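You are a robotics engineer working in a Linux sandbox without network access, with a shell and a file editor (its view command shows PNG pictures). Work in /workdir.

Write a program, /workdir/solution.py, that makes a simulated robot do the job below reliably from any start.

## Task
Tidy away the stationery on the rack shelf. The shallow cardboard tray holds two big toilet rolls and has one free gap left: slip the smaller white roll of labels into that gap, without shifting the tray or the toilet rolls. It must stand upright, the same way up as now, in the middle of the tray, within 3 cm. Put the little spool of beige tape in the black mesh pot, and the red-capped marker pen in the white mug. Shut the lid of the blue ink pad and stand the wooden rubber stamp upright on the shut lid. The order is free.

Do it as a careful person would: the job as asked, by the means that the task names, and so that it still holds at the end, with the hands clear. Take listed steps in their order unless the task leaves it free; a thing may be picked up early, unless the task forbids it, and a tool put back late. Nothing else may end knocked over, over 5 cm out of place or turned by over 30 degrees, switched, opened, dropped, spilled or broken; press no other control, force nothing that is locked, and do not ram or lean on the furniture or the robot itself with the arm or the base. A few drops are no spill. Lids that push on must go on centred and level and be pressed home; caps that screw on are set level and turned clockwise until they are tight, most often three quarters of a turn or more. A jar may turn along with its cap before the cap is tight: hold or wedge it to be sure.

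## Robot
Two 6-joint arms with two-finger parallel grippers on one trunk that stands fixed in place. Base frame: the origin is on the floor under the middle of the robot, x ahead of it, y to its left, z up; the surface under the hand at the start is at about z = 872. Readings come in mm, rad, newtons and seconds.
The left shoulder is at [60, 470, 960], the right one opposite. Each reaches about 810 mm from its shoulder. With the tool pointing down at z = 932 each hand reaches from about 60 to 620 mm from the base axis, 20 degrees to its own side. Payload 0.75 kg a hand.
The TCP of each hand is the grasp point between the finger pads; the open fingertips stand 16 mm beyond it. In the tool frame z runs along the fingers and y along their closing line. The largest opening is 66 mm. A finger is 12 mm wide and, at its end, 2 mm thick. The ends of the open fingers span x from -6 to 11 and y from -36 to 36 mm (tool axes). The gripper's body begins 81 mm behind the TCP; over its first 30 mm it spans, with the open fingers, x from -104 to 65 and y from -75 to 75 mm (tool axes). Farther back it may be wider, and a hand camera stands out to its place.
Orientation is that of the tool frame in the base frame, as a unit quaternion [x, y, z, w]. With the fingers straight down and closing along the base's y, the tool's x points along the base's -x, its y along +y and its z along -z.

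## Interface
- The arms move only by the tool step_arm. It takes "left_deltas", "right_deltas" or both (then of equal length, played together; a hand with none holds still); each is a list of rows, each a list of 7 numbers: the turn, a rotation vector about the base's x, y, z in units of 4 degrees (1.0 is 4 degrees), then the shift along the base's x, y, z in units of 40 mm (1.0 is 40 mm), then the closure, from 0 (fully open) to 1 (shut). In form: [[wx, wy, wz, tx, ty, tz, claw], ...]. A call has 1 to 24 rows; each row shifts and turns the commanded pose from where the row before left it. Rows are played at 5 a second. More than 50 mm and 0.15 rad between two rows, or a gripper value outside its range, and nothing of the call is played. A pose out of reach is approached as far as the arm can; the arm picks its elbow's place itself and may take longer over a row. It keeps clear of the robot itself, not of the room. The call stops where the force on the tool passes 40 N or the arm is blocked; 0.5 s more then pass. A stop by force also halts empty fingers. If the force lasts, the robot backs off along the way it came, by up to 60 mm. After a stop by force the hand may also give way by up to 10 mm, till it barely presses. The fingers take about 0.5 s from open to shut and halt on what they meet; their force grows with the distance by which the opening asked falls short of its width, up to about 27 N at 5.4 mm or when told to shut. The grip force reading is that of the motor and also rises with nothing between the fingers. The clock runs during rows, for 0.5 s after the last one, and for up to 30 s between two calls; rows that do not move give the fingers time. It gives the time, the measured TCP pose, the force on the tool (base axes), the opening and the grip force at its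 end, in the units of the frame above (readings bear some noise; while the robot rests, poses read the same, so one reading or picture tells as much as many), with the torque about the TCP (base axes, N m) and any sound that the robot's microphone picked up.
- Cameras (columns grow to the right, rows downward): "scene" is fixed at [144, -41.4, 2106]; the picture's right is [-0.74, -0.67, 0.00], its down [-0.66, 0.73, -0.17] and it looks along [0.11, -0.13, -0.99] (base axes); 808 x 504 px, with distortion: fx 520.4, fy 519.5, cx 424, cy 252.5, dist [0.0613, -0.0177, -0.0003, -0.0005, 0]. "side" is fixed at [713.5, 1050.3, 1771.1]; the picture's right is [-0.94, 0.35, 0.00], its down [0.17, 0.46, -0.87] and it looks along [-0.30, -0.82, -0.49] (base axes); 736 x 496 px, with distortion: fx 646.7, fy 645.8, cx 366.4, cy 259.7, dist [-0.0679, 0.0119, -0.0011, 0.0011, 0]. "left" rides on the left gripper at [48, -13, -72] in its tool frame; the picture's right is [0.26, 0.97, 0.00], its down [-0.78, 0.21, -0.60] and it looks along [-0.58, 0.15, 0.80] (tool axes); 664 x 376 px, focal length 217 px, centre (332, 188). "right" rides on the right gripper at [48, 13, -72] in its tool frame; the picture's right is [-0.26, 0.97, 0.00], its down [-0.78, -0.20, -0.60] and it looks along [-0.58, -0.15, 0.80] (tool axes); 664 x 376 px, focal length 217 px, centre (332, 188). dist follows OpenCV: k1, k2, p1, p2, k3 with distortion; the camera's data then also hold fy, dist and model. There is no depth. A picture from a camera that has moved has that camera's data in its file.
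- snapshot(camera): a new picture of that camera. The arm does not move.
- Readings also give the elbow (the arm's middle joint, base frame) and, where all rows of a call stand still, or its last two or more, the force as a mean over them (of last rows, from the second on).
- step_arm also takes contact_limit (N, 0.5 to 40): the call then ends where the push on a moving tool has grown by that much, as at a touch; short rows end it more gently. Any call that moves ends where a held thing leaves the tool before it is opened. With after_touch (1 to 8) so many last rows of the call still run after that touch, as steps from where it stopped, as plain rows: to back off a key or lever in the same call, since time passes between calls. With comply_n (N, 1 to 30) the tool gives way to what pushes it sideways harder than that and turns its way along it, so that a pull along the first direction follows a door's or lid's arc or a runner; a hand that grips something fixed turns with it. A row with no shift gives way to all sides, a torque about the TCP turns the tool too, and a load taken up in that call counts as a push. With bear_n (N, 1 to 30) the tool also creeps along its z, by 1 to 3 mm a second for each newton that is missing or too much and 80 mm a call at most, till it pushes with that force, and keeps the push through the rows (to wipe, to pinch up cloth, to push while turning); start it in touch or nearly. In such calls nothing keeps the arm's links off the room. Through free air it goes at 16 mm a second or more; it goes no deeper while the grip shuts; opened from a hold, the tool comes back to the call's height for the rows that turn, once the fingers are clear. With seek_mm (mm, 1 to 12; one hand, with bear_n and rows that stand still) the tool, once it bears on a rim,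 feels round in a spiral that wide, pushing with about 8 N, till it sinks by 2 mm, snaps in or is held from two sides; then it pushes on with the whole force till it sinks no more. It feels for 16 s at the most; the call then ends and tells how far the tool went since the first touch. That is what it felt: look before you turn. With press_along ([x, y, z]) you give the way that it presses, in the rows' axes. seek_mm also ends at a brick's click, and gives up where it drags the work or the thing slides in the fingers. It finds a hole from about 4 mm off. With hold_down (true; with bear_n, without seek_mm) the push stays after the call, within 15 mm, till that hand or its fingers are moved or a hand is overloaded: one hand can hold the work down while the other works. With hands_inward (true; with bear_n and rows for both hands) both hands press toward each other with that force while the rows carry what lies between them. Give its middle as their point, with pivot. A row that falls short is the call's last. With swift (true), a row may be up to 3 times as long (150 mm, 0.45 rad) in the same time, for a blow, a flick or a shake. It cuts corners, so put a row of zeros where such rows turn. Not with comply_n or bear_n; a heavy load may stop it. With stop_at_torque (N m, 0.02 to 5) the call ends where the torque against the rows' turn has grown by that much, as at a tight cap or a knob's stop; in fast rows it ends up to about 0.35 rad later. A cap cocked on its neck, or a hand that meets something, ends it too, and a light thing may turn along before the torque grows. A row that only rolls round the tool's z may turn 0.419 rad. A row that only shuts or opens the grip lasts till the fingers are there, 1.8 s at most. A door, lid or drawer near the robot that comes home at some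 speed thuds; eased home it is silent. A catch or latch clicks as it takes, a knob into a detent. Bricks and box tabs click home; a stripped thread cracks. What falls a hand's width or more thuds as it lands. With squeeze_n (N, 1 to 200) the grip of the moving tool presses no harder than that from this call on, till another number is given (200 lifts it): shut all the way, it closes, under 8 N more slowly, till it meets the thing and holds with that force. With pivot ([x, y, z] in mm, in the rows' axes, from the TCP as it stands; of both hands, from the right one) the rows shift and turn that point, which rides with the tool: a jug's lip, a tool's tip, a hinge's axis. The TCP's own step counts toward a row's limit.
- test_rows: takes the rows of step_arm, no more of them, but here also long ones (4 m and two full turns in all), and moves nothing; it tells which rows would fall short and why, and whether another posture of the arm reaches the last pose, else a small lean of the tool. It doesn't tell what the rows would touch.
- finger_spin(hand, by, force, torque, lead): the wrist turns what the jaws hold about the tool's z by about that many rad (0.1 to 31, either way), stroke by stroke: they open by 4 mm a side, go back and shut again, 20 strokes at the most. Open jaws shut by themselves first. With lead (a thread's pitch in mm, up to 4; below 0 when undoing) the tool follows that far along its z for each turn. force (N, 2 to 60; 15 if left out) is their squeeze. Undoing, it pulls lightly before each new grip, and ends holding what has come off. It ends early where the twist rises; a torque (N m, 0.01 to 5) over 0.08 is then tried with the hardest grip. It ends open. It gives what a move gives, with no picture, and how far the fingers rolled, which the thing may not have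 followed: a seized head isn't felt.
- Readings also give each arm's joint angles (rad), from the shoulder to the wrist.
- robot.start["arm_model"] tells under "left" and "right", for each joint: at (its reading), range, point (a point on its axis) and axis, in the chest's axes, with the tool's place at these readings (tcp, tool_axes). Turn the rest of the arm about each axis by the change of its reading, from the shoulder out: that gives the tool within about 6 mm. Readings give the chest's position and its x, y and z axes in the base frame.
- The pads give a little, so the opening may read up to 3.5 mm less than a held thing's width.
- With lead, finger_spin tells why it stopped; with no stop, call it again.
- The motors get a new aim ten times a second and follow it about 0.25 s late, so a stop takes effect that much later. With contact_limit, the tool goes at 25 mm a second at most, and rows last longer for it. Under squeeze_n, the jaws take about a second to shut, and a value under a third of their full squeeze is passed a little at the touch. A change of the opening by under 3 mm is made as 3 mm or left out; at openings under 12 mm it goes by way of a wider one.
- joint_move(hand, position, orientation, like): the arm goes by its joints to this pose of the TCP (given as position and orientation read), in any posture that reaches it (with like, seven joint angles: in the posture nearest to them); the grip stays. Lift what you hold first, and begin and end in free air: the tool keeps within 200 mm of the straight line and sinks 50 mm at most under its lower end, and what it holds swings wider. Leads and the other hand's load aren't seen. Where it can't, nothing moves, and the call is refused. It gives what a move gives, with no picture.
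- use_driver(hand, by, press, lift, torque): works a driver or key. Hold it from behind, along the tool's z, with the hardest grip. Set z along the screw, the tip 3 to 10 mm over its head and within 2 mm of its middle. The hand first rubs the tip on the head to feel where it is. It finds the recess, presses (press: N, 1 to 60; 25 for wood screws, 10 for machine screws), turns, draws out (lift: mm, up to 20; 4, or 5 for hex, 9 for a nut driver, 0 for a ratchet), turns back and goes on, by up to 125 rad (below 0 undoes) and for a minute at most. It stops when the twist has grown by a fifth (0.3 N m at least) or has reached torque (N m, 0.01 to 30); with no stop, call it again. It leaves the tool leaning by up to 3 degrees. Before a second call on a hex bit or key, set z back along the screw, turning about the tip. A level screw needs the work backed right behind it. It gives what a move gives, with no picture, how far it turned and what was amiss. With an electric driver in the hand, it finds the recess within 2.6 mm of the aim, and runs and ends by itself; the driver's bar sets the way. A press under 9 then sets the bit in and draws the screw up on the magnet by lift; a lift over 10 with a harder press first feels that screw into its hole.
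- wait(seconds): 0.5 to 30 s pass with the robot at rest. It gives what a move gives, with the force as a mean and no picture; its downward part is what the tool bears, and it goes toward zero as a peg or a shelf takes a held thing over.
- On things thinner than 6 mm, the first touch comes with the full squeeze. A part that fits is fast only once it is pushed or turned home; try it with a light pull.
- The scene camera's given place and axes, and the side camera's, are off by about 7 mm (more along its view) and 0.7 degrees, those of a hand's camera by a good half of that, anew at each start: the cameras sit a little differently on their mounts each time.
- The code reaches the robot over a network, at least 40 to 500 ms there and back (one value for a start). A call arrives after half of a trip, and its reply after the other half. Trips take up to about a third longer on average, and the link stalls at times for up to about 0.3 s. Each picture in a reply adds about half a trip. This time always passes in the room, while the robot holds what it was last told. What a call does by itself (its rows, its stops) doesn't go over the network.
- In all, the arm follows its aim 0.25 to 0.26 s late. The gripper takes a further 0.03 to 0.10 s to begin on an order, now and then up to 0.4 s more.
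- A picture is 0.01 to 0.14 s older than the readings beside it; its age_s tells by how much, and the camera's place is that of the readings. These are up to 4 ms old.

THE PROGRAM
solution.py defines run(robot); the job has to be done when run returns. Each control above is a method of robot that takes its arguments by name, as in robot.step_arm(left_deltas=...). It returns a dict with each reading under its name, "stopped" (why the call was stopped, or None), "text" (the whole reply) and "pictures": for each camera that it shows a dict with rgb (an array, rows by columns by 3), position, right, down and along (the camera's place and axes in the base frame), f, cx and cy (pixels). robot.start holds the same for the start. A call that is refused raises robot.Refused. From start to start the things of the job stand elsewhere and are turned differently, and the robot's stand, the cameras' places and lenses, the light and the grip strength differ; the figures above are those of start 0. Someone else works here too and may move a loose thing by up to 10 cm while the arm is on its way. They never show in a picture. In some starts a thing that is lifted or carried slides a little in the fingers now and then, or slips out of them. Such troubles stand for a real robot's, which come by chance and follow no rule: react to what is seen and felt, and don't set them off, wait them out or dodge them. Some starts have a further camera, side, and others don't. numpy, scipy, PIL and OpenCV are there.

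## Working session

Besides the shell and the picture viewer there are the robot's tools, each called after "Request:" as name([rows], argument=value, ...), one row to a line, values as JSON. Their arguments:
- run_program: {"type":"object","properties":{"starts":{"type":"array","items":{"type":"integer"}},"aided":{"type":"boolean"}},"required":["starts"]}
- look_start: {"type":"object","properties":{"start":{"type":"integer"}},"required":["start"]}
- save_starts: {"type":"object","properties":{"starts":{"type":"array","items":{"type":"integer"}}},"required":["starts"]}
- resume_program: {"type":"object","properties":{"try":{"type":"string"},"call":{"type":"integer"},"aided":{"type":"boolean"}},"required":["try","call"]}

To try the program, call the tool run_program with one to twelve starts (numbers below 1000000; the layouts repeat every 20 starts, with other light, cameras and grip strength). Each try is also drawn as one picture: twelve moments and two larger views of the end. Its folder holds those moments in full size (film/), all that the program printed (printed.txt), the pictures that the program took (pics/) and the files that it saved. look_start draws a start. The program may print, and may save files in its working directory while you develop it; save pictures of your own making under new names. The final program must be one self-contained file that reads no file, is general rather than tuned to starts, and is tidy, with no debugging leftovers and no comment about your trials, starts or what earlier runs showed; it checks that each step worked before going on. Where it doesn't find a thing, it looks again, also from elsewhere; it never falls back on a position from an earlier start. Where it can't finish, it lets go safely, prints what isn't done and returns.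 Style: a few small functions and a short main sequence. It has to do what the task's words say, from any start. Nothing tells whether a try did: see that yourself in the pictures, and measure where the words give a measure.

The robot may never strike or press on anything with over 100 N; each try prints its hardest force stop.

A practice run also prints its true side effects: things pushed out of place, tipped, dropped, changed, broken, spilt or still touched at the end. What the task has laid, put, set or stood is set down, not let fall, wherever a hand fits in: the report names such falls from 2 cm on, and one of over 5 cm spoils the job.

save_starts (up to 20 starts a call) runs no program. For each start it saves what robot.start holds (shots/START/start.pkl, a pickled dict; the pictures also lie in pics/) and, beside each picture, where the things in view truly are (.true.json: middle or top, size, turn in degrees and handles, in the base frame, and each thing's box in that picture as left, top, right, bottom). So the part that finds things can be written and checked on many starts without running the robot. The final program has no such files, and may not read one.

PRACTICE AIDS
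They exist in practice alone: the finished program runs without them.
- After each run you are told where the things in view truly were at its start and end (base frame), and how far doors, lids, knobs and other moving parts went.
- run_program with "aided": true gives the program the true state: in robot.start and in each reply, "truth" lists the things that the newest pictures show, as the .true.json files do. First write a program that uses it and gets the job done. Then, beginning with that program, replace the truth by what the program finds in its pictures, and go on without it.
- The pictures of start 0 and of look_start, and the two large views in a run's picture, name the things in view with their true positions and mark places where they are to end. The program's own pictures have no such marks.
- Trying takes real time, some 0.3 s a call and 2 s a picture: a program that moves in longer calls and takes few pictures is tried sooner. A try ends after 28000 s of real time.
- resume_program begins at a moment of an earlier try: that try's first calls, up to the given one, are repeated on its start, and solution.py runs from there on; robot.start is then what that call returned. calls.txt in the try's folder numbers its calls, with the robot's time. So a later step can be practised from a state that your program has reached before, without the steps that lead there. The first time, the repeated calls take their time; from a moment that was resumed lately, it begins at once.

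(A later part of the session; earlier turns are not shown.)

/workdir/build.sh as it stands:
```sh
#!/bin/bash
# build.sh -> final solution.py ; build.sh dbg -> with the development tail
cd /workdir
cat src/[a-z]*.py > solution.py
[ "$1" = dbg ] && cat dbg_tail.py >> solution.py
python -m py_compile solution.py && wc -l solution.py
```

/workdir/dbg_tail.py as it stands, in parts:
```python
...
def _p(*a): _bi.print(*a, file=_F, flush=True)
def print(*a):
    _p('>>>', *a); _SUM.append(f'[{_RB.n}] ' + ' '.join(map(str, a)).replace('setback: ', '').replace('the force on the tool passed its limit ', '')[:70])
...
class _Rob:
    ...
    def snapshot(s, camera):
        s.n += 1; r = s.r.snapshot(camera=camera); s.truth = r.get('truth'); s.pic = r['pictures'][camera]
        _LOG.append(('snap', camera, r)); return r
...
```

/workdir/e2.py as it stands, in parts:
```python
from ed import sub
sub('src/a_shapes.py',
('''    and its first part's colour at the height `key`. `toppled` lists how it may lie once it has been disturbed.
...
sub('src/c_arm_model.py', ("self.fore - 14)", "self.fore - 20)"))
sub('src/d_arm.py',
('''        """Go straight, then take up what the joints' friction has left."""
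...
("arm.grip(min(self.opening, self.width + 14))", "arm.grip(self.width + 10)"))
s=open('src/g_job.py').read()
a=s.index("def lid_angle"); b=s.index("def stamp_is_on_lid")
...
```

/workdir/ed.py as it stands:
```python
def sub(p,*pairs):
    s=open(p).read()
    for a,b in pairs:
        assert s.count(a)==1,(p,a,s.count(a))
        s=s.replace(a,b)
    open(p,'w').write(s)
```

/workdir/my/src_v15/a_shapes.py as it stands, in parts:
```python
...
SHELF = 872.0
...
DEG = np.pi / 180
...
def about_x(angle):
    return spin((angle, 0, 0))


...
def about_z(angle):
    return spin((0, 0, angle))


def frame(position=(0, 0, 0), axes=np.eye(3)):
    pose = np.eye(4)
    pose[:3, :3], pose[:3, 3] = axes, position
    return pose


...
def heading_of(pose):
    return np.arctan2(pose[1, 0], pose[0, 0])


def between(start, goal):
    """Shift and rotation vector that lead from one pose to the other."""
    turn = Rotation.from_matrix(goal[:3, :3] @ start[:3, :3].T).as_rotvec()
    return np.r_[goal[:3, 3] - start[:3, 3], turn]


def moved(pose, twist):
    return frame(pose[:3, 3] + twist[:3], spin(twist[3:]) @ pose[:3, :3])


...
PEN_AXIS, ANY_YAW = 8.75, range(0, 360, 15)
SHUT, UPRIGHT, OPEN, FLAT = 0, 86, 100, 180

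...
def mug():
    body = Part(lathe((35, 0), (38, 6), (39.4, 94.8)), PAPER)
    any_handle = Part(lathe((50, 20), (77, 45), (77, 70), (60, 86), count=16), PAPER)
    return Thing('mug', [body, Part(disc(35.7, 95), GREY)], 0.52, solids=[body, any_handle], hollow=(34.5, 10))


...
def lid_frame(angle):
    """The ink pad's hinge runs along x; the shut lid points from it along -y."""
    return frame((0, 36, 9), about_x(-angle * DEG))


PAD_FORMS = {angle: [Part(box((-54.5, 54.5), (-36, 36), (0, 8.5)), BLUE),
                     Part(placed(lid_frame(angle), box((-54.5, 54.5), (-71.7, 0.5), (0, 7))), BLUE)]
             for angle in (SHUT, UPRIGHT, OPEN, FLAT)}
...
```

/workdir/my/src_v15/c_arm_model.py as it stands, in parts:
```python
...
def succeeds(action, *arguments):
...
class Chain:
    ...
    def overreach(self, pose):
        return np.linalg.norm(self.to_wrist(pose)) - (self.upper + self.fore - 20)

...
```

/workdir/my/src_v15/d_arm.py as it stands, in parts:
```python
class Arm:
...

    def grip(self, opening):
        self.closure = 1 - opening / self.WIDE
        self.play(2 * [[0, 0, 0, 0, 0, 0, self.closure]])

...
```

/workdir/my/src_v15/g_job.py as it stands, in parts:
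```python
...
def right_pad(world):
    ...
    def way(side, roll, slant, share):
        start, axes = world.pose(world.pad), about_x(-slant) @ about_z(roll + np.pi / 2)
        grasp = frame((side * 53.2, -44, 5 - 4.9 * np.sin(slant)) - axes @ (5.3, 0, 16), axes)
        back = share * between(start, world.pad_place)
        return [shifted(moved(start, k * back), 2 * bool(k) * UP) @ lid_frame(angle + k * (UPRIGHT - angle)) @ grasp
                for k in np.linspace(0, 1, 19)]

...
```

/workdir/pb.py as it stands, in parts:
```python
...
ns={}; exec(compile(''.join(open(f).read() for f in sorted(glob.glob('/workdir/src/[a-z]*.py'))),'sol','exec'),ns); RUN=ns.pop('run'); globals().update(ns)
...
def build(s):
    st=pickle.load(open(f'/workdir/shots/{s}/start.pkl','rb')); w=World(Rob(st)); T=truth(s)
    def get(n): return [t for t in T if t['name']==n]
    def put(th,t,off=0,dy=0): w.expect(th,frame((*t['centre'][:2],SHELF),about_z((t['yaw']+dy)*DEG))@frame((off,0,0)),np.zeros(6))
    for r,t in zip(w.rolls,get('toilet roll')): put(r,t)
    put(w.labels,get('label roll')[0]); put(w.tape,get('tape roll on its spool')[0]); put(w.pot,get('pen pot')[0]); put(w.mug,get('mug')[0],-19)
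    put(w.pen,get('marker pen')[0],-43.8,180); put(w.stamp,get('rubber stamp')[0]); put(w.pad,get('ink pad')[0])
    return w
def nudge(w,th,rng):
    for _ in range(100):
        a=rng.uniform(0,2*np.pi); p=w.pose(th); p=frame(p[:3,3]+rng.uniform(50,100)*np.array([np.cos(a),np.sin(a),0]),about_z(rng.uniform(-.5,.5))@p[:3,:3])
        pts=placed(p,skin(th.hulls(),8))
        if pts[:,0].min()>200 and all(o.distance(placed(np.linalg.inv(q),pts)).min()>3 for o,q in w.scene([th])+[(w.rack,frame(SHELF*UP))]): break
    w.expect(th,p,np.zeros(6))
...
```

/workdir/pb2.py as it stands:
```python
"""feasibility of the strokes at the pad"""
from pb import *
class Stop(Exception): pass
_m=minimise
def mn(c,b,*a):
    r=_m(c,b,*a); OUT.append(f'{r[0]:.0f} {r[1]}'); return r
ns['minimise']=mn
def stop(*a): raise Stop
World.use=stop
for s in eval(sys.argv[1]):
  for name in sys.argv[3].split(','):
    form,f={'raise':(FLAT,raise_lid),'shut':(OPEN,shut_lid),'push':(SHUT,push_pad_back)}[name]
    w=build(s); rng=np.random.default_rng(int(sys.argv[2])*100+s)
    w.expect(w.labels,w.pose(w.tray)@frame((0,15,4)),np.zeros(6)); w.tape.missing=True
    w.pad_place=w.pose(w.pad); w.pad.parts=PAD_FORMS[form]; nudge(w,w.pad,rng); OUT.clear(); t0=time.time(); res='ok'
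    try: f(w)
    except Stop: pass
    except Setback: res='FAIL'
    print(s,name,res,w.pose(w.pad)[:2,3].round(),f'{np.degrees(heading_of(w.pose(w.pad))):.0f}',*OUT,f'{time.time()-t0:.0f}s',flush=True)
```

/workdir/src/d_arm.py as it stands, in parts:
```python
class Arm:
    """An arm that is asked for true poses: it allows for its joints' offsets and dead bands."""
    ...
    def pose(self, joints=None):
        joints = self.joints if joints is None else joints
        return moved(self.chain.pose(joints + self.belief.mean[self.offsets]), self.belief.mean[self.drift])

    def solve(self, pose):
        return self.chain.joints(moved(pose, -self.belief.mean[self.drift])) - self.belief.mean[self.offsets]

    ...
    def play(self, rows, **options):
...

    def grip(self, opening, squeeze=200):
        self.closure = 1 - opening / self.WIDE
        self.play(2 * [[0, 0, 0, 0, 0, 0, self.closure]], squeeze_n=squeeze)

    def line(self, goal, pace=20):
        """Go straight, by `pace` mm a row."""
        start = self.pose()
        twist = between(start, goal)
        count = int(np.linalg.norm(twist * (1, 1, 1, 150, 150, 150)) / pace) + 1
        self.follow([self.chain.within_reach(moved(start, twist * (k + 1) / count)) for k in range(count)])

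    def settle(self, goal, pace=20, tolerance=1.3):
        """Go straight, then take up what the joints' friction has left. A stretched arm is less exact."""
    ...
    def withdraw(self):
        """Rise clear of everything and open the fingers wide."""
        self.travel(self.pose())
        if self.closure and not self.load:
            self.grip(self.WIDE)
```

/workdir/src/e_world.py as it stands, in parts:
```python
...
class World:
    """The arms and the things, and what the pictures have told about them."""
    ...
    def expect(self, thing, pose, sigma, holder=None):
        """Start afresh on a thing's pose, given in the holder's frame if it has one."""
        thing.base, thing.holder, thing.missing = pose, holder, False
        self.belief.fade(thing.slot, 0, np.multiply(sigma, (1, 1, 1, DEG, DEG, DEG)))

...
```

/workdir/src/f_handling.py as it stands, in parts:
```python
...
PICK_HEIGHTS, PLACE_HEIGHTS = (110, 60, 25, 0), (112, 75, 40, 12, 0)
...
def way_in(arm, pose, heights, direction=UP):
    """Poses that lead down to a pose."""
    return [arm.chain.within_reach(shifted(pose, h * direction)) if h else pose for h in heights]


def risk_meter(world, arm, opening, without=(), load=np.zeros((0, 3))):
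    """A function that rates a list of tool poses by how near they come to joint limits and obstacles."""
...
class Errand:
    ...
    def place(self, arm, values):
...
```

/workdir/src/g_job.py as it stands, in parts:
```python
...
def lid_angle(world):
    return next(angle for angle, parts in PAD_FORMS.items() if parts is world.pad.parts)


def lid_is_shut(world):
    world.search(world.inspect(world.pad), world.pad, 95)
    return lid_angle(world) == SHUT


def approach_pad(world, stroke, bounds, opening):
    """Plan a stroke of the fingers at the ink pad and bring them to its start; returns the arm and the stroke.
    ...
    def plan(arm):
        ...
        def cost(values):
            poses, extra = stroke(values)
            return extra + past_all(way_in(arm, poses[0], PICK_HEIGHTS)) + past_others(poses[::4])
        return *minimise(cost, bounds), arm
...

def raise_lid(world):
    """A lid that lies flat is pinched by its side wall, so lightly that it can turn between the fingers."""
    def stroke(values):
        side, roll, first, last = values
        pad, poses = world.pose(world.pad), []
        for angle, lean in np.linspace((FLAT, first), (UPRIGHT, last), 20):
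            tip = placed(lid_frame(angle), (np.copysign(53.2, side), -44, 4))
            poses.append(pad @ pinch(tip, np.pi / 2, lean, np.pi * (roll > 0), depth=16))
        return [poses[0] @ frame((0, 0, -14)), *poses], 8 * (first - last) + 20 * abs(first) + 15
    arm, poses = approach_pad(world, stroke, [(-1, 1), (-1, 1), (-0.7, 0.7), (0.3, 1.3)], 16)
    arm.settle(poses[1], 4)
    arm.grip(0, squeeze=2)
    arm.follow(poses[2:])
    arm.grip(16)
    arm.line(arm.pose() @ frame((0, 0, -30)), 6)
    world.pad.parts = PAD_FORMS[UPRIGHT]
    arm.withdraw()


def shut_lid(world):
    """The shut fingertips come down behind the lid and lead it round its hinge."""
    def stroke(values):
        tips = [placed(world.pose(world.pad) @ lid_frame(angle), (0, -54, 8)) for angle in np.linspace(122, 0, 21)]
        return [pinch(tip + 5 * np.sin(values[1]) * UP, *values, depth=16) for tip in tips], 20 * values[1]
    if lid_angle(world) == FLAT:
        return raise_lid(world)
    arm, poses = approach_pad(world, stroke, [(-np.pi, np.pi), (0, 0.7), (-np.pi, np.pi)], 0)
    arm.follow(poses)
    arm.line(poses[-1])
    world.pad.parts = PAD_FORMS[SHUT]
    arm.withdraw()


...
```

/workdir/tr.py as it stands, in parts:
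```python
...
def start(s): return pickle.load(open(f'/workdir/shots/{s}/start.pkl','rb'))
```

```bash
cd /workdir && grep -v '^        T' runs/016_start8/dbg.txt | cut -c1-170 | head -60
```

```text
[4] l1 [ 307.  132. 1124.] w66 6s: ink  .91/1.0@180 mesh .50/.9
[6] l2 [ 199.   39. 1118.] w66 4s: ink  .87/.7@180 mesh .44/1.0 stam .78/.9
[8] l2 [ 432.  132. 1117.] w66 3s: ink  .76/.3@180 mesh .69/.4
[11] r1 [ 278.  -73. 1123.] w66 3s: ink  .86/.4@180 mesh .51/1.0 stam .87/1.0
[13] r2 [ 421.  -89. 1113.] w66 3s: ink  .78/.3@180 mesh .67/1.0 toil .65/1.0
[15] r3 [ 200. -201. 1124.] w66 3s: toil .49/1.0 mesh .46/1.0 stam .76/.8
[17] r3 [ 520. -139. 1110.] w66 3s: mesh .74/.6
[19] r3 [ 280. -281. 1123.] w66 3s: toil .62/1.0 stam .77/.4 toil .69/.7 mark .78/1.0
[22] l3 [ 345.  219. 1037.] w66 1s: toil .50/.7 ink  .92/1.0@180 mesh .53/1.0 mark .76/1.0 stam .89/1.0
      plan 1980.7 [0.24, -0.33, -0.7, 0.3]
      plan 10.9 [-0.03, -0.84, 0.0, 1.3]
   [24] grip 16 -> 15.5
   [25] settle x1 err [-0.2  0.2  0.8] F[ 5. -2.  6.]
[26] l3 [427. 182. 961.] w16 1s: ink  .80/.4@180 mesh .52/.4
   [27] settle x1 err [ 1.2 -1.   0.6] F[ 4. -2.  6.]
[28] l3 [429. 181. 937.] w16 1s: ink  .79/.4@180 mesh .64/.3
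   [29] settle x1 err [ 0.2 -0.5  0.6] F[ 3. -3.  7.]
[30] l3 [428. 181. 907.] w16 1s: mesh .65/.3
   [32] settle x2 err [ 0.2  0.8 -0.2] F[-12.  11.  -1.]
   [33] grip 0 -> 2.9
   [35] grip 16 -> 15.8
   [38] grip 66.0 -> 65.9
[40] l3 [ 347.  217. 1042.] w66 7s: toil .49/.8 ink  .90/.7@180 mesh .54/1.0 mark .76/1.0 stam .89/1.0
      plan 2186.0 [0.07, -0.35, -0.7, 0.31]
      plan 10.8 [-0.12, -0.82, 0.0, 1.3]
   [42] grip 16 -> 16.0
   [43] settle x1 err [ 0.  -0.9  1.3] F[ 3. -3.  7.]
[44] l3 [416. 198. 962.] w16 1s: ink  .79/.4@180 mesh .57/.4
   [45] settle x1 err [ 0.4  0.  -1.3] F[ 4. -4.  5.]
[46] l3 [417. 199. 935.] w16 1s: ink  .80/.3@180 mesh .64/.3
   [48] settle x2 err [ 0.2  0.  -1.1] F[ 4. -3.  5.]
[49] l3 [417. 199. 905.] w16 1s: mesh .65/.3
   [50] settle x1 err [ 0.7 -0.1  1. ] F[ 3. -2.  6.]
   [51] grip 0 -> 2.7
   [53] grip 16 -> 15.5
   [56] grip 66.0 -> 65.7
[58] l3 [ 335.  233. 1043.] w66 6s: toil .49/.8 ink  .89/.7@180 mesh .55/1.0 mark .75/1.0 stam .88/1.0
      plan 2360.9 [0.34, -0.24, -0.7, 0.3]
      plan 10.7 [-0.86, -0.27, 0.0, 1.3]
   [60] grip 16 -> 16.4
   [62] settle x2 err [-0.5 -0.7 -1.3] F[-0.  2.  3.]
[63] l3 [403. 215. 960.] w16 1s: ink  .80/.4@180 mesh .64/.3
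   [64] settle x1 err [ 0.5 -0.7  1.3] F[ 2. -3.  6.]
[65] l3 [405. 215. 938.] w16 1s: ink  .80/.4@180 mesh .63/.3
   [66] settle x1 err [0.7 0.2 0.2] F[ 3. -3.  6.]
[67] l3 [405. 216. 907.] w16 1s: mesh .64/.3
   [69] settle x2 err [-0.4  0.2 -0.4] F[ 15. -11.  -1.]
   [70] grip 0 -> 2.5
   [72] grip 16 -> 15.5
   [76] grip 66.0 -> 65.9
[78] l3 [ 321.  248. 1042.] w66 6s: toil .47/.8 ink  .89/.7@180 mesh .55/1.0 mark .76/1.0 stam .84/1.0
      plan 2749.8 [0.38, -0.15, -0.7, 0.3]
      plan 11.0 [-0.71, -0.23, 0.0, 1.3]
   [80] grip 16 -> 16.4
   [81] settle x1 err [-0.3 -0.5  1.2] F[ 2. -3.  6.]
[82] l3 [392. 232. 962.] w16 1s: ink  .80/.4@180 mesh .63/.3
   [83] settle x1 err [ 0.6 -0.3  0.5] F[ 2. -2.  7.]
[84] l3 [393. 232. 937.] w16 1s: ink  .80/.4@180 mesh .62/.3
   [85] settle x1 err [ 0.8 -0.1 -0.1] F[ 3. -2.  6.]
[86] l3 [393. 232. 907.] w16 1s: mesh .64/.3
```

```bash
cd /workdir && cat > my/mode.py <<'E'
def mode(rb):
    rb.start = _pk.load(open('/workdir/runs/010_start8/log.pkl','rb'))[0]
    w = World(rb)
    for arm in w.arms: arm.play([[0]*7])
    w.working = w.left
    w.pad_place = frame((309,147,SHELF), about_z(-131*DEG))
    w.pad.base = w.pad_place; w.labels.stowed = w.tape.stowed = w.pen.stowed = w.mug.stowed = True
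    for t in w.rolls: t.stowed = True
    succeeds(w.sweep, [w.pad, w.stamp, w.pot])
    lid_is_shut(w)
    fol = Arm.follow
    def tr():
        r = rb.snapshot(camera='side') if 'side' in rb.start['pictures'] else rb.snapshot(camera='scene')
        r = rb.snapshot(camera='left')
        _p(rb.n, w.left.opening, rb.last['left_finger_force'], [(t['name'], t['centre'], t.get('tilt'), t.get('yaw'), {k: v for k, v in t.items() if k not in ('name','centre','tilt','yaw','box','size')}) for t in r['truth'] if 'ink' in t['name']])
    def follow(s, poses):
        if len(poses) == 19 and s.closure == 1:
            tr()
            for i in range(0, 19, 3): fol(s, poses[i:i+3]); tr()
        else: fol(s, poses)
    Arm.follow = follow
    raise_lid(w)
E
./build.sh dbg
```

```text
1312 solution.py
```

Request:
resume_program(try="010_start8", call=213, aided=true)

```text
start 8: the program ran to its end; ended at 516 s after 47 calls; force stops 0; side effects: ink pad was pushed out of place; picture: runs/017_start8/film.png
truly, at the start (base frame, mm): label roll middle [299.0, -302.0, 898.0], turned 140.0 degrees; delivery tray top [470.0, -280.0, 876.0], turned -90.0 degrees; tape roll on its spool middle [275.0, -158.0, 893.0], turned 0.0 degrees; pen pot middle [533.0, -31.0, 921.0], turned -104.0 degrees; marker pen middle [313.0, -517.0, 881.0], turned -25.0 degrees; mug middle [516.0, -576.0, 919.0], turned -149.0 degrees; ink pad lid middle [346.0, 115.0, 916.0], turned to 100.2 degrees (shut 0.0, open 180.0); rubber stamp middle [350.0, -85.0, 911.0], turned -79.0 degrees; ink pad middle [309.0, 147.0, 879.0], turned -131.0 degrees; toilet roll middle [470.0, -370.0, 925.0], turned -90.0 degrees; toilet roll middle [470.0, -190.0, 925.0], turned -90.0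 degrees; cardboard tray middle [470.0, -280.0, 887.0], turned -90.0 degrees; day pad pack middle [660.0, -281.0, 914.0], turned -87.0 degrees; family pad pack middle [619.0, 255.0, 924.0], turned -93.0 degrees
truly, at the end (base frame, mm): label roll middle [447.0, -278.0, 902.0], turned -46.0 degrees; tape roll on its spool middle [524.0, -35.0, 896.0], turned -20.0 degrees; pen pot middle [533.0, -31.0, 921.0], turned -104.0 degrees; marker pen middle [313.0, -517.0, 881.0], turned -25.0 degrees; mug middle [516.0, -576.0, 919.0], turned -149.0 degrees; ink pad lid middle [366.0, 186.0, 875.0], turned to 180.0 degrees (shut 0.0, open 180.0); rubber stamp middle [350.0, -85.0, 911.0], turned -78.0 degrees; ink pad middle [334.0, 251.0, 879.0], turned -154.0 degrees; family pad pack middle [619.0, 255.0, 924.0], turned -93.0 degrees; toilet roll middle [470.0, -370.0, 925.0], turned -90.0 degrees; family pad pack middle [701.0, 256.0, 924.0], turned -92.0 degrees; night pad pack middle [675.0, 58.0, 912.0], turned -87.0 degrees; cardboard tray middle [470.0, -280.0, 887.0], turned -90.0 degrees; family pad pack middle [783.0, 256.0, 925.0], turned -92.0 degrees; toilet roll middle [470.0, -190.0, 925.0], turned -90.0 degrees; night pad pack middle [741.0, 49.0, 912.0], turned -89.0 degrees
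truly, parts that move: ink pad lid turns from 0 (shut) to 180 (open) degrees: 100.2 at the start, 100.2 to 180 on the way, 180 at the end
 | real 60
```

```bash
cd /workdir && tail -14 runs/017_start8/dbg.txt | cut -c1-330; ls runs/017_start8/pics | tail -34 | tr '\n' ' '; python - <<'E'
import cv2,glob,numpy as np
L=sorted(glob.glob('/workdir/runs/017_start8/pics/*left.png'))[-8:]
ims=[cv2.resize(cv2.imread(f)[0:260,150:520],None,fx=1.3,fy=1.3) for f in L[:6]]
cv2.imwrite('/workdir/my/a.png',np.vstack([np.hstack(ims[:3]),np.hstack(ims[3:])]))
E
```

```text
   [15] settle x1 err [ 0.  -1.2  0.6] F[ 3. -2.  6.]
[16] l3 [429. 177. 907.] w16 1s: mesh .63/.3
   [18] settle x2 err [-0.5  0.5  0.3] F[ 14. -10.  -4.]
   [19] grip 0 -> 2.3
21 2.3 13.7 [('ink pad lid', [377.0, 170.0, 875.0], None, None, {'handles': [[392.0, 137.0, 877.0]], 'moves': 'turns', 'axis': [0.91, 0.42, 0.0], 'pivot': [362.0, 202.0, 881.0], 'now': 180.0, 'shut_open': [0.0, 180.0]}), ('ink pad', [346.0, 235.0, 879.0], 0, -155.0, {'foot_top_z': [872.0, 886.0]})]
24 2.3 13.8 [('ink pad lid', [378.0, 168.0, 883.0], None, None, {'handles': [[393.0, 137.0, 893.0]], 'moves': 'turns', 'axis': [0.9, 0.43, 0.0], 'pivot': [362.0, 201.0, 882.0], 'now': 168.7, 'shut_open': [0.0, 180.0]}), ('ink pad', [347.0, 234.0, 879.0], 1, -154.0, {'foot_top_z': [872.0, 887.0]})]
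27 2.3 13.9 [('ink pad lid', [376.0, 171.0, 895.0], None, None, {'handles': [[390.0, 143.0, 911.0]], 'moves': 'turns', 'axis': [0.9, 0.43, 0.0], 'pivot': [361.0, 204.0, 886.0], 'now': 160.5, 'shut_open': [0.0, 180.0]}), ('ink pad', [345.0, 236.0, 881.0], 4, -154.0, {'foot_top_z': [872.0, 891.0]})]
30 2.3 13.9 [('ink pad lid', [373.0, 177.0, 902.0], None, None, {'handles': [[386.0, 151.0, 924.0]], 'moves': 'turns', 'axis': [0.9, 0.44, 0.0], 'pivot': [359.0, 207.0, 887.0], 'now': 150.1, 'shut_open': [0.0, 180.0]}), ('ink pad', [343.0, 239.0, 882.0], 5, -154.0, {'foot_top_z': [872.0, 892.0]})]
33 2.3 14.4 [('ink pad lid', [370.0, 184.0, 908.0], None, None, {'handles': [[380.0, 164.0, 935.0]], 'moves': 'turns', 'axis': [0.9, 0.44, 0.0], 'pivot': [357.0, 211.0, 886.0], 'now': 137.7, 'shut_open': [0.0, 180.0]}), ('ink pad', [341.0, 243.0, 882.0], 4, -154.0, {'foot_top_z': [872.0, 891.0]})]
36 2.3 14.6 [('ink pad lid', [365.0, 193.0, 912.0], None, None, {'handles': [[373.0, 178.0, 943.0]], 'moves': 'turns', 'axis': [0.9, 0.44, 0.0], 'pivot': [354.0, 215.0, 885.0], 'now': 126.0, 'shut_open': [0.0, 180.0]}), ('ink pad', [338.0, 248.0, 881.0], 3, -154.0, {'foot_top_z': [872.0, 890.0]})]
39 2.3 13.7 [('ink pad lid', [359.0, 201.0, 914.0], None, None, {'handles': [[364.0, 191.0, 948.0]], 'moves': 'turns', 'axis': [0.9, 0.44, -0.01], 'pivot': [350.0, 218.0, 883.0], 'now': 112.6, 'shut_open': [0.0, 180.0]}), ('ink pad', [334.0, 251.0, 880.0], 1, -154.0, {'foot_top_z': [872.0, 888.0]})]
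42 2.3 14.1 [('ink pad lid', [357.0, 203.0, 915.0], None, None, {'handles': [[361.0, 196.0, 950.0]], 'moves': 'turns', 'axis': [0.9, 0.44, -0.01], 'pivot': [349.0, 218.0, 882.0], 'now': 107.7, 'shut_open': [0.0, 180.0]}), ('ink pad', [333.0, 251.0, 880.0], 1, -154.0, {'foot_top_z': [872.0, 888.0]})]
   [43] grip 16 -> 16.4
   [47] grip 66.0 -> 65.9
269_left.json 269_left.png 273_side.json 273_side.png 274_left.json 274_left.png 276_side.json 276_side.png 277_left.json 277_left.png 279_side.json 279_side.png 280_left.json 280_left.png 282_side.json 282_side.png 283_left.json 283_left.png 285_side.json 285_side.png 286_left.json 286_left.png 288_side.json 288_side.png 289_left.json 289_left.png 291_side.json 291_side.png 292_left.json 292_left.png 294_side.json 294_side.png 295_left.json 295_left.png 
```

View /workdir/my/a.png

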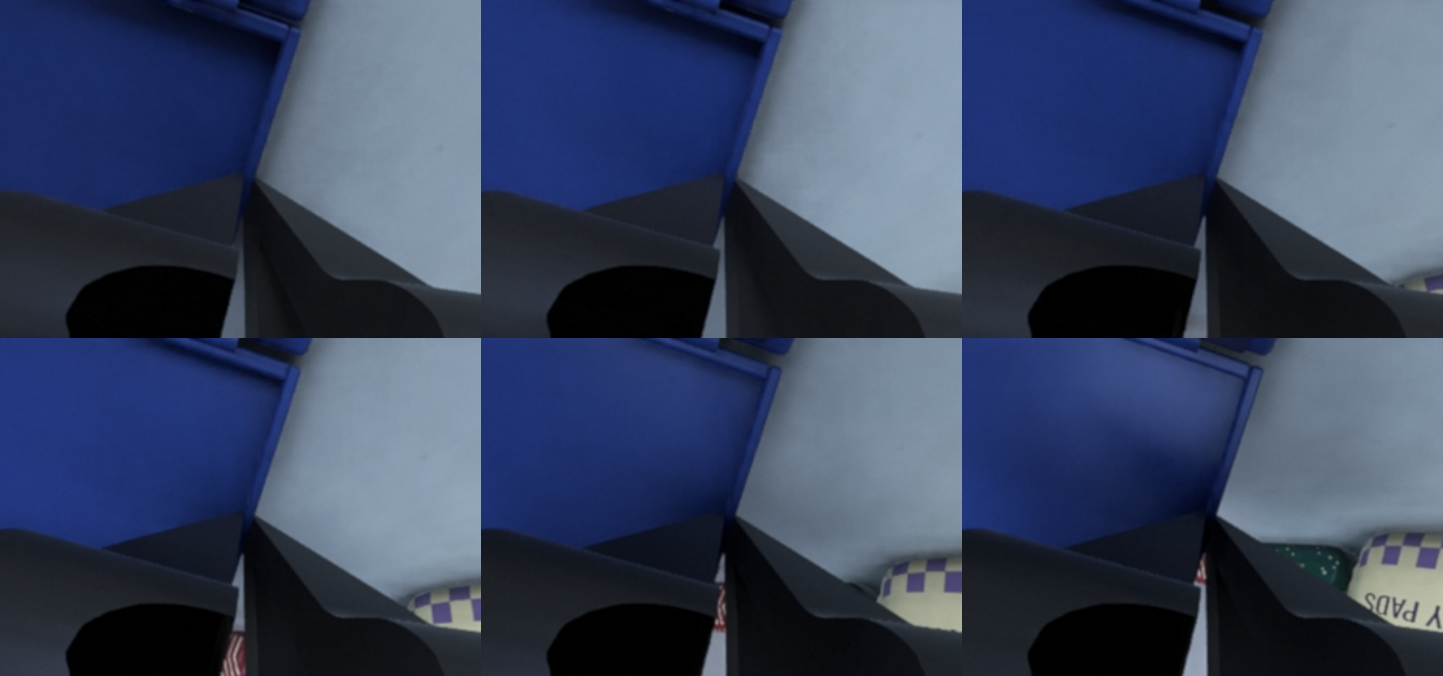

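```bash
cd /workdir && export OMP_NUM_THREADS=1 && python - <<'E'
from ed import sub
s=open('src/g_job.py').read()
a=s.index('def raise_lid(world):'); b=s.index('def shut_lid(world):')
new='''def raise_lid(world):
    """A lid that lies flat is pinched by its side wall and stood up; the pad comes along toward its place."""
    def stroke(values):
        side, roll, slant, share, turn = values
        pad, axes = world.pose(world.pad), about_x(slant) @ about_z(np.copysign(np.pi / 2, roll))
        grasp = frame((np.copysign(53.2, side), -44, 5.5 - 4.9 * abs(np.sin(slant))) - axes @ (5.3, 0, 16), axes)
        back = between(pad, world.pad_place)
        twist = np.r_[share * back[:2], 2, 0, 0, back[5] + turn]
        poses = [moved(pad, k * twist) @ lid_frame(FLAT + k * (UPRIGHT - FLAT)) @ grasp for k in np.linspace(0, 1, 20)]
        return [poses[0] @ frame((0, 0, -14)), *poses], 10 * (1 - share) + 15 * abs(turn) + 10 * abs(slant)
    arm, poses = approach_pad(world, stroke, [(-1, 1), (-1, 1), (-0.95, 0.3), (0, 1), (-0.33, 0.33)], 16)
    arm.settle(poses[1], 4)
    before = world.pose(world.pad) @ lid_frame(FLAT)
    arm.grip(0)
    arm.follow(poses[2:])
    after = poses[-1] @ np.linalg.inv(poses[1]) @ before @ np.linalg.inv(lid_frame(UPRIGHT))
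    world.expect(world.pad, frame((*after[:2, 3], SHELF), about_z(heading_of(after))), (8, 8, 0.3, 0.1, 0.1, 8))
    world.pad.parts = PAD_FORMS[UPRIGHT]
    arm.grip(16)
    arm.line(arm.pose() @ frame((0, 0, -30)), 6)
    arm.withdraw()


'''
open('src/g_job.py','w').write(s[:a]+new+s[b:])
sub('src/a_shapes.py',("0, 86, 100, 180","0, 92, 100, 180"))
sub('src/d_arm.py',("""    def grip(self, opening, squeeze=200):""","""    def grip(self, opening):"""),(", squeeze_n=squeeze)",")"))
E
(python pb2.py "range(20)" 1 raise > my/o1.txt &  python pb2.py "range(20)" 2 raise > my/o2.txt; wait); cat my/o1.txt my/o2.txt | sed -E 's/ [0-9]{3,4} \[[^]]*\]/ X/g'
```

```text
0 raise ok [424.  32.] 75 X 16 [ 0.24  0.5  -0.41  1.    0.31] 9s
1 raise ok [431.  99.] 170 X 11 [ 0.03  0.66 -0.08  1.    0.  ] 9s
2 raise ok [430. 189.] 169 X 7 [ 0.56  0.29 -0.13  1.    0.  ] 8s
3 raise ok [353. 181.] -123 X 9 [ 0.42  0.9  -0.12  1.    0.  ] 5s
4 raise FAIL [476. 123.] 66 X X 5s
5 raise ok [300.  -5.] 179 32 [ 0.83  0.59 -0.17  0.    0.33] X 11s
6 raise FAIL [419.  17.] -11 X X 13s
7 raise FAIL [453. -22.] -61 X X 7s
8 raise FAIL [359.  83.] -153 X X 11s
9 raise ok [316. 112.] -169 62 [ 0.38  0.71 -0.8   1.    0.33] 18 [-0.54  0.48 -0.07  1.   -0.22] 15s
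10 raise ok [361. 166.] 174 X 7 [ 0.58  0.78 -0.14  1.   -0.  ] 7s
11 raise ok [462.  63.] 90 X 28 [ 0.53  0.86 -0.67  0.5   0.27] 8s
12 raise FAIL [419. 107.] -157 X X 12s
13 raise ok [491. 114.] 110 X 12 [ 0.9   0.36 -0.39  1.    0.08] 11s
14 raise ok [402. 135.] 97 X 7 [ 0.41  0.22 -0.13  1.    0.  ] 7s
15 raise ok [335.  -5.] -152 28 [ 0.27  0.79 -0.08  0.01  0.33] X 10s
16 raise ok [406. 164.] -112 X 37 [ 0.17  0.5  -0.03  0.61 -0.07] 8s
17 raise ok [336.  88.] -101 X 14 [-0.02  0.26 -0.05  1.   -0.  ] 8s
18 raise ok [483. 105.] 99 X 11 [ 0.54  0.62 -0.4   1.   -0.  ] 7s
19 raise ok [468. 204.] 161 X 9 [ 0.23  0.69 -0.13  1.   -0.  ] 7s
0 raise ok [417. 172.] 90 X 16 [ 0.42  0.39 -0.41  1.    0.31] 13s
1 raise ok [444. 119.] 153 X 8 [ 0.4   0.71 -0.13  1.   -0.  ] 7s
2 raise ok [347. 181.] 168 X 7 [ 0.49  0.51 -0.14  1.   -0.  ] 9s
3 raise ok [389.  58.] -129 33 [ 0.32  0.35 -0.04  0.11  0.  ] X 8s
4 raise ok [340.  53.] 58 27 [-0.02  0.46 -0.1   0.01 -0.18] 50 [ 0.48 -0.77 -0.89  0.    0.33] 11s
5 raise ok [390. 137.] -179 X 13 [ 0.14  0.93 -0.12  1.   -0.2 ] 11s
6 raise ok [412. -30.] 39 31 [-0.76  0.18 -0.16  0.   -0.17] X 13s
7 raise ok [448. 126.] -15 X 10 [-0.8   0.41 -0.13  1.   -0.14] 6s
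8 raise FAIL [390. 123.] -148 X X 10s
9 raise ok [338. 119.] -140 45 [ 0.75 -0.6  -0.85  1.    0.33] X 12s
10 raise ok [408.  84.] 147 X 7 [ 0.62  0.08 -0.12  1.   -0.  ] 9s
11 raise ok [445. 160.] 95 X 25 [ 0.08  0.12 -0.58  0.12  0.04] 8s
12 raise ok [420.  82.] -176 X 45 [ 0.    0.45  0.01  0.99 -0.  ] 9s
13 raise ok [383. 131.] 149 X 12 [ 0.73  0.64 -0.39  1.    0.07] 8s
14 raise ok [416. 138.] 99 X 7 [ 0.57  0.22 -0.13  1.   -0.  ] 12s
15 raise FAIL [403.  44.] -127 X X 9s
16 raise ok [361.  43.] -74 X 15 [-0.73  0.57 -0.05  1.    0.  ] 11s
17 raise ok [347. -26.] -67 X 10 [-0.71  0.66 -0.11  1.   -0.  ] 14s
18 raise ok [474. 136.] 129 X 11 [ 0.8   0.17 -0.41  1.   -0.  ] 10s
19 raise FAIL [389.  75.] -154 X X 9s
```

```bash
cd /workdir && export OMP_NUM_THREADS=1 && python - <<'E'
from ed import sub
sub('src/g_job.py',('''    """A lid that lies flat is pinched by its side wall and stood up; the pad comes along toward its place."""''','''    """The open lid is pinched by its side wall and stood upright; the pad comes along toward its place."""'''),
("lid_frame(FLAT + k * (UPRIGHT - FLAT))","lid_frame(angle + k * (UPRIGHT - angle))"),
("""10 * (1 - share) + 15 * abs(turn) + 10 * abs(slant)
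    arm, poses = approach_pad(world, stroke, [(-1, 1), (-1, 1), (-0.95, 0.3), (0, 1), (-0.33, 0.33)], 16)""","""10 * (1 - share) + 50 * turn ** 2 + 10 * abs(slant)
    angle = lid_angle(world)
    arm, poses = approach_pad(world, stroke, [(-1, 1), (-1, 1), (-0.95, 0.95), (0, 1), (-0.9, 0.9)], 16)"""),
("before = world.pose(world.pad) @ lid_frame(FLAT)","before = world.pose(world.pad) @ lid_frame(angle)"))
sub('pb2.py',("'shut':(OPEN,shut_lid)","'carry':(UPRIGHT,raise_lid),'shut':(OPEN,shut_lid)"))
E
(python pb2.py "[4,5,6,7,8,9,12,15,19]" 1 raise,carry > my/o1.txt &  python pb2.py "[4,5,6,7,8,9,12,15,19]" 2 raise,carry > my/o2.txt; wait); cat my/o1.txt my/o2.txt | sed -E 's/ [0-9]{3,4} \[[^]]*\]/ X/g'
```

```text
4 raise ok [476. 123.] 66 X 76 [ 0.38  0.25 -0.6   1.    0.9 ] 9s
4 carry FAIL [476. 123.] 66 X X 11s
5 raise ok [300.  -5.] 179 29 [ 0.23  0.04 -0.11  0.09  0.41] X 12s
5 carry ok [300.  -5.] 179 X 13 [-0.95  0.07 -0.17  1.   -0.05] 11s
6 raise ok [419.  17.] -11 X 46 [-0.    0.07 -0.7   1.   -0.67] 13s
6 carry ok [419.  17.] -11 22 [-0.39  0.26 -0.67  0.78  0.14] X 8s
7 raise FAIL [453. -22.] -61 X X 9s
7 carry ok [453. -22.] -61 18 [-0.91  0.6  -0.65  1.   -0.02] 21 [-0.15  0.91 -0.52  1.   -0.11] 10s
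8 raise FAIL [359.  83.] -153 X X 11s
8 carry ok [359.  83.] -153 X 24 [-0.75  0.33 -0.24  1.   -0.35] 8s
9 raise ok [316. 112.] -169 60 [ 0.21  0.06 -0.8   1.    0.41] 17 [-0.07  0.66 -0.07  1.   -0.21] 13s
9 carry ok [316. 112.] -169 X 15 [-0.78  0.29 -0.21  1.   -0.13] 10s
12 raise FAIL [419. 107.] -157 X X 13s
12 carry ok [507.  55.] 174 X 13 [ 0.87  0.75 -0.17  1.   -0.03] 10s
15 raise ok [335.  -5.] -152 28 [ 0.35  0.9  -0.08  0.03  0.36] X 9s
15 carry ok [335.  -5.] -152 43 [ 0.32  0.42 -0.88  0.01  0.11] 22 [-0.47  0.53 -0.81  1.    0.  ] 5s
19 raise ok [468. 204.] 161 X 9 [ 0.67  0.15 -0.13  1.   -0.04] 9s
19 carry ok [497. 111.] -154 X 15 [ 0.37  0.01 -0.18  1.   -0.01] 8s
4 raise ok [340.  53.] 58 26 [-0.77  0.42 -0.1   0.   -0.17] 49 [ 0.13  0.06 -0.61  0.    0.6 ] 15s
4 carry ok [340.  53.] 58 24 [-0.    0.66 -0.63  0.55 -0.16] X 8s
5 raise ok [390. 137.] -179 X 12 [ 0.32  0.07 -0.12  1.   -0.21] 14s
5 carry ok [415.  38.] -139 X 22 [-0.12  0.87 -0.81  0.99  0.01] 7s
6 raise ok [412. -30.] 39 34 [-0.21  0.17 -0.33  0.   -0.13] 60 [-0.29 -0.63 -0.63  1.   -0.82] 12s
6 carry ok [412. -30.] 39 24 [-0.81  0.28 -0.82  1.   -0.09] X 11s
7 raise ok [448. 126.] -15 X 9 [-0.4   0.97 -0.14  1.   -0.13] 9s
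7 carry ok [448. 126.] -15 19 [-0.15  0.57 -0.61  1.   -0.05] 28 [-0.26 -0.55 -0.82  1.   -0.12] 7s
8 raise ok [390. 123.] -148 X 42 [ 0.58  0.64 -0.05  0.33  0.46] 11s
8 carry ok [390. 123.] -148 X 24 [-0.38  0.2  -0.25  0.99 -0.37] 7s
9 raise ok [338. 119.] -140 33 [ 0.93 -0.82 -0.69  1.    0.47] 23 [-0.47  0.1  -0.07  0.99 -0.42] 11s
9 carry ok [338. 119.] -140 X 26 [ 0.86  0.62 -0.87  1.   -0.01] 8s
12 raise ok [420.  82.] -176 X 44 [ 0.35  0.05  0.01  1.   -0.05] 14s
12 carry ok [420.  82.] -176 X 13 [ 0.03  0.01 -0.16  1.    0.01] 9s
15 raise FAIL [403.  44.] -127 X X 8s
15 carry ok [403.  44.] -127 X 23 [-0.02  0.07 -0.84  1.    0.  ] 6s
19 raise FAIL [389.  75.] -154 X X 14s
19 carry ok [389.  75.] -154 X 15 [-0.38  0.35 -0.2   1.    0.05] 5s
```

```bash
cd /workdir && export OMP_NUM_THREADS=1 && cat > my/d1.py <<'E'
import sys; sys.path.insert(0,'/workdir')
from pb import *
class Stop(Exception): pass
def ap(world,stroke,bounds,opening):
    arm=world.left; past_all, past_others = risk_meter(world, arm, opening), risk_meter(world, arm, opening, [world.pad])
    R=[]
    for v in product((-1,1),(-1,1),np.arange(-.9,.5,.1),(0,1),np.arange(-.9,.91,.3)):
        P,e=stroke(v); a=past_all(way_in(arm,P[0],PICK_HEIGHTS)); b=past_others(P[::4]); R.append((e+a+b,e,a,b,v,P))
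    R.sort(key=lambda r:r[0])
    for r in R[:3]: print(np.round(r[:4]),np.round(r[4],2))
    for p in R[0][5][::4]: print(np.degrees(arm.solve(p)).round(), round(arm.chain.overreach(p)))
    raise Stop
ns['approach_pad']=ap
for s,seed in ((8,1),(12,1),(19,2),(15,2)):
    w=build(s); rng=np.random.default_rng(seed*100+s)
    w.expect(w.labels,w.pose(w.tray)@frame((0,15,4)),np.zeros(6)); w.tape.missing=True
    w.pad_place=w.pose(w.pad); w.pad.parts=PAD_FORMS[FLAT]; nudge(w,w.pad,rng); print(s,w.pose(w.pad)[:2,3],w.pose(w.pot)[:2,3],w.pose(w.stamp)[:2,3])
    try: raise_lid(w)
    except Stop: pass
E
python my/d1.py
```

```text
8 [359.42  82.83] [533. -31.] [350. -85.]
[87. 50. 13. 23.] [ 1.   1.  -0.   0.   0.9]
[255.  18.  13. 224.] [ 1.   1.  -0.   1.   0.6]
[265.  28.  13. 224.] [ 1.   1.  -0.   0.   0.6]
[-59.  50.  41.   0.  89.   4.] 0
[-58.  38.  63.   2.  64.  -7.] -42
[-60.  29.  83.  20.  40. -36.] -95
[-65.  26.  94.  64.  37. -90.] -130
[ -70.   33.   94.   86.   59. -121.] -130
[ -73.   46.   83.   92.   84. -129.] -94
12 [418.69 107.5 ] [545. -57.] [291. -40.]
[184.   0.  86.  98.] [ 1.  1. -0.  1. -0.]
[187.   5.  86.  97.] [ 1.   1.  -0.   1.  -0.3]
[194.  10.  86.  98.] [ 1.  1. -0.  0. -0.]
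[-53.  53.  35.   0.  92.  14.] 7
[-51.  39.  63.  -5.  65.  20.] -41
[-47.  27.  85. -22.  40.  40.] -101
[-41.  23. 100. -67.  30.  89.] -152
[ -34.   25.  108. -105.   45.  131.] -183
[ -29.   34.  109. -117.   68.  147.] -186
19 [389.47  75.16] [547. -25.] [311. -67.]
[418.  19.  12. 388.] [ 1.   1.   0.1  1.  -0.6]
[428.  29.  12. 388.] [ 1.   1.   0.1  0.  -0.6]
[450.  52.  12. 387.] [ 1.   1.   0.1  0.  -0.9]
[-57.  49.  42.  -1.  83.   7.] -1
[-55.  34.  73.  -7.  55.  20.] -66
[-49.  22.  97. -38.  34.  60.] -141
[-40.  19. 110. -80.  44. 114.] -191
[-29.  26. 112. -90.  70. 136.] -199
[-22.  39. 104. -89.  95. 143.] -170
15 [403.32  44.24] [539. -48.] [ 342. -172.]
[1223.    7.   84. 1133.] [-1.   1.   0.2  1.  -0.3]
[1233.   16.   84. 1133.] [-1.   1.   0.2  0.  -0.3]
[1234.   20.   84. 1130.] [-1.   1.   0.2  1.  -0.6]
[-45.  53.  35.   2.  81.  -8.] 7
[-46.  39.  64.   1.  51.  -2.] -44
[-45.  28.  88. -17.  21.  22.] -111
[ -42.   25.  103. -116.   21.  128.] -166
[ -37.   30.  110. -132.   50.  151.] -193
[ -34.   40.  108. -131.   78.  156.] -185
```

```bash
cd /workdir && export OMP_NUM_THREADS=1 && python - <<'E'
from ed import sub
sub('src/g_job.py',("past_others(poses[::4])","past_others(poses[::2])"),
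("""    if lid_angle(world) == FLAT:
        return raise_lid(world)
""","""    if lid_angle(world) == FLAT:
        return raise_lid(world)
    if abs(between(world.pad_place, world.pose(world.pad))[5]) > 26 * DEG and succeeds(raise_lid, world):
        return
"""))
E
cp my/mode_resume.py my/mode.py; ./build.sh dbg
```

```text
1319 solution.py
```

Request:
resume_program(try="010_start8", call=213, aided=true)

```text
start 8: the program ran to its end; ended at 698 s after 103 calls; force stops 0; side effects: none; picture: runs/018_start8/film.png
truly, at the start (base frame, mm): label roll middle [299.0, -302.0, 898.0], turned 140.0 degrees; delivery tray top [470.0, -280.0, 876.0], turned -90.0 degrees; tape roll on its spool middle [275.0, -158.0, 893.0], turned 0.0 degrees; pen pot middle [533.0, -31.0, 921.0], turned -104.0 degrees; marker pen middle [313.0, -517.0, 881.0], turned -25.0 degrees; mug middle [516.0, -576.0, 919.0], turned -149.0 degrees; ink pad lid middle [346.0, 115.0, 916.0], turned to 100.2 degrees (shut 0.0, open 180.0); rubber stamp middle [350.0, -85.0, 911.0], turned -79.0 degrees; ink pad middle [309.0, 147.0, 879.0], turned -131.0 degrees; toilet roll middle [470.0, -370.0, 925.0], turned -90.0 degrees; toilet roll middle [470.0, -190.0, 925.0], turned -90.0 degrees; cardboard tray middle [470.0, -280.0, 887.0], turned -90.0 degrees; day pad pack middle [660.0, -281.0, 914.0], turned -87.0 degrees; family pad pack middle [619.0, 255.0, 924.0], turned -93.0 degrees
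truly, at the end (base frame, mm): label roll middle [447.0, -278.0, 902.0], turned -46.0 degrees; tape roll on its spool middle [524.0, -35.0, 896.0], turned -20.0 degrees; pen pot middle [533.0, -31.0, 921.0], turned -104.0 degrees; marker pen middle [313.0, -517.0, 881.0], turned -25.0 degrees; mug middle [516.0, -576.0, 919.0], turned -149.0 degrees; ink pad lid middle [307.0, 156.0, 887.0], turned to -0.0 degrees (shut 0.0, open 180.0); rubber stamp middle [306.0, 153.0, 928.0], turned -114.0 degrees; ink pad middle [307.0, 156.0, 879.0], turned -116.0 degrees; toilet roll middle [470.0, -370.0, 925.0], turned -90.0 degrees; family pad pack middle [619.0, 255.0, 924.0], turned -93.0 degrees; cardboard tray middle [470.0, -280.0, 887.0], turned -90.0 degrees; toilet roll middle [470.0, -190.0, 925.0], turned -90.0 degrees; night pad pack middle [675.0, 58.0, 912.0], turned -87.0 degrees; family pad pack middle [701.0, 256.0, 924.0], turned -92.0 degrees
truly, parts that move: ink pad lid turns from 0 (shut) to 180 (open) degrees: 100.2 at the start, -0 to 180 on the way, -0 at the end
[103] [] | real 230
```

```bash
cd /workdir && grep -v '^        T' runs/018_start8/dbg.txt | cut -c1-150 | sed -n '9,62p'
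```

```text
[22] l3 [ 345.  219. 1038.] w66 2s: toil .50/.8 ink  .92/1.0@180 mesh .54/1.0 mark .76/1.0 stam .89/1.0
      plan 968.0 [0.56, -0.36, -0.95, 1.0, 0.22]
      plan 18.3 [0.19, 0.36, -0.36, 1.0, 0.27]
   [24] grip 16 -> 15.5
   [25] settle x1 err [ 0.1  0.4 -0.4] F[ 2. -3.  4.]
[26] l3 [336. 127. 957.] w16 1s: ink  .84/.4@180
   [28] settle x2 err [ 0.4 -0.3 -0.3] F[ 4. -4.  6.]
[29] l3 [336. 126. 933.] w16 1s: ink  .83/.5@180
   [30] settle x1 err [ 0.3 -0.5  1. ] F[ 2. -4.  5.]
[31] l3 [335. 126. 904.] w16 1s: ink  .82/.4@180
   [34] settle x3 err [0.6 0.1 1.5] F[-9. 13.  6.]
   [35] grip 0 -> 2.1
   [37] grip 16 -> 16.0
   [40] grip 66.0 -> 65.9
[42] l3 [ 321.  131. 1076.] w66 2s: toil .57/.8 toil .44/.4 ink  .62/1.0@92 mesh .54/1.0 stam .70/.5
      plan 19.6 [1.46, 0.66, 1.75]
      plan 4.4 [2.71, 0.07, -3.12]
   [44] grip 0 -> 0.0
   [45] settle x1 err [-0.2  0.1  1.4] F[ 17. -17.   5.]
[46] l3 [374. 121. 994.] w0 1s: ink  .86/.6@100 stam .87/.8
   [47] settle x1 err [-0.1 -0.6  0.3] F[ 3. -3.  8.]
[48] l3 [375. 119. 968.] w0 1s: ink  .83/.6@100 stam .86/.6
   [49] settle x1 err [ 0.7 -0.9  0.9] F[ 2. -4.  6.]
[50] l3 [376. 118. 939.] w0 1s: ink  .81/.6@100 stam .71/.3
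   [51] t=601.6 heard: thud
   [55] grip 66.0 -> 65.7
[57] l3 [ 284.  159. 1041.] w66 1s: ink  .82/1.0@0 mesh .36/.5
[59] l3 [ 283.  159. 1043.] w66 1s: ink  .82/1.0@0 mesh .37/.5
[60] l3 [ 283.  160. 1042.] w66 3s: ink  .81/1.0@0 mesh .36/.5
[63] r3 [ 359.  -70. 1036.] w66 2s: toil .57/.8 mesh .57/.6 stam .87/1.0
[65] r3 [ 361.  -70. 1041.] w66 1s: toil .58/.8 mesh .58/.6 stam .87/1.0
      plan 1276.3 [-1.66]
      plan 961.5 [-2.19]
      plan 537.6 [-2.19]
      plan 1.5 [3.14]
== stamp: left tool z [ 21. -35. -91.] q [-64.  43.  51.   3.  60.  -7.] (3s)
[69] l3 [350. -91. 999.] w66 1s: toil .43/.8 toil .40/.8 mesh .48/.7 stam .82/.6
   [70] grip 56 -> 55.6
[72] l3 [351. -88. 959.] w56 2s: mesh .59/.4 stam .75/.9
   [73] settle x1 err [ 0.5 -0.7  2.5] F[ 4. -6.  7.]
   [75] settle x1 err [-1.  -0.3 -1.5] F[  8. -18.  -2.]
[76] l3 [349. -90. 935.] w56 1s: toil .49/.5 mesh .67/.3 stam .71/.9
   [77] grip 0 -> 27.3
[79] l3 [350. -90. 950.] w27 1s: stam .84/.7 mesh .62/.4
[82] l3 [ 344.  216. 1074.] w27 1s: stam .74/.7 ink  .85/.8@0 mesh .51/.8
      plan 1.5 [3.14]
   [84] settle x1 err [-0.3 -0.3 -0.4] F[ 9. -8.  1.]
[85] l3 [ 299.  153. 1063.] w27 1s: stam .73/.7 toil .50/.5 mesh .72/.4 mark .71/1.0
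   [86] settle x1 err [ 1.5 -0.3 -0.4] F[-2.  2.  2.]
[87] l3 [ 302.  152. 1027.] w27 1s: stam .76/.7 toil .60/.4 mesh .77/.3 mark .69/1.0
   [89] settle x2 err [ 0.5 -0.  -1.8] F[0. 1. 3.]
[90] l3 [300. 153. 991.] w27 1s: stam .75/.7 toil .69/.4 ink  .75/.3@0 mark .65/1.0
   [91] settle x1 err [-0.   0.3  1.8] F[ 1. -1.  7.]
[92] l3 [301. 152. 967.] w27 1s: stam .78/.7 toil .72/.4 ink  .83/.4@0 mark .62/1.0
```

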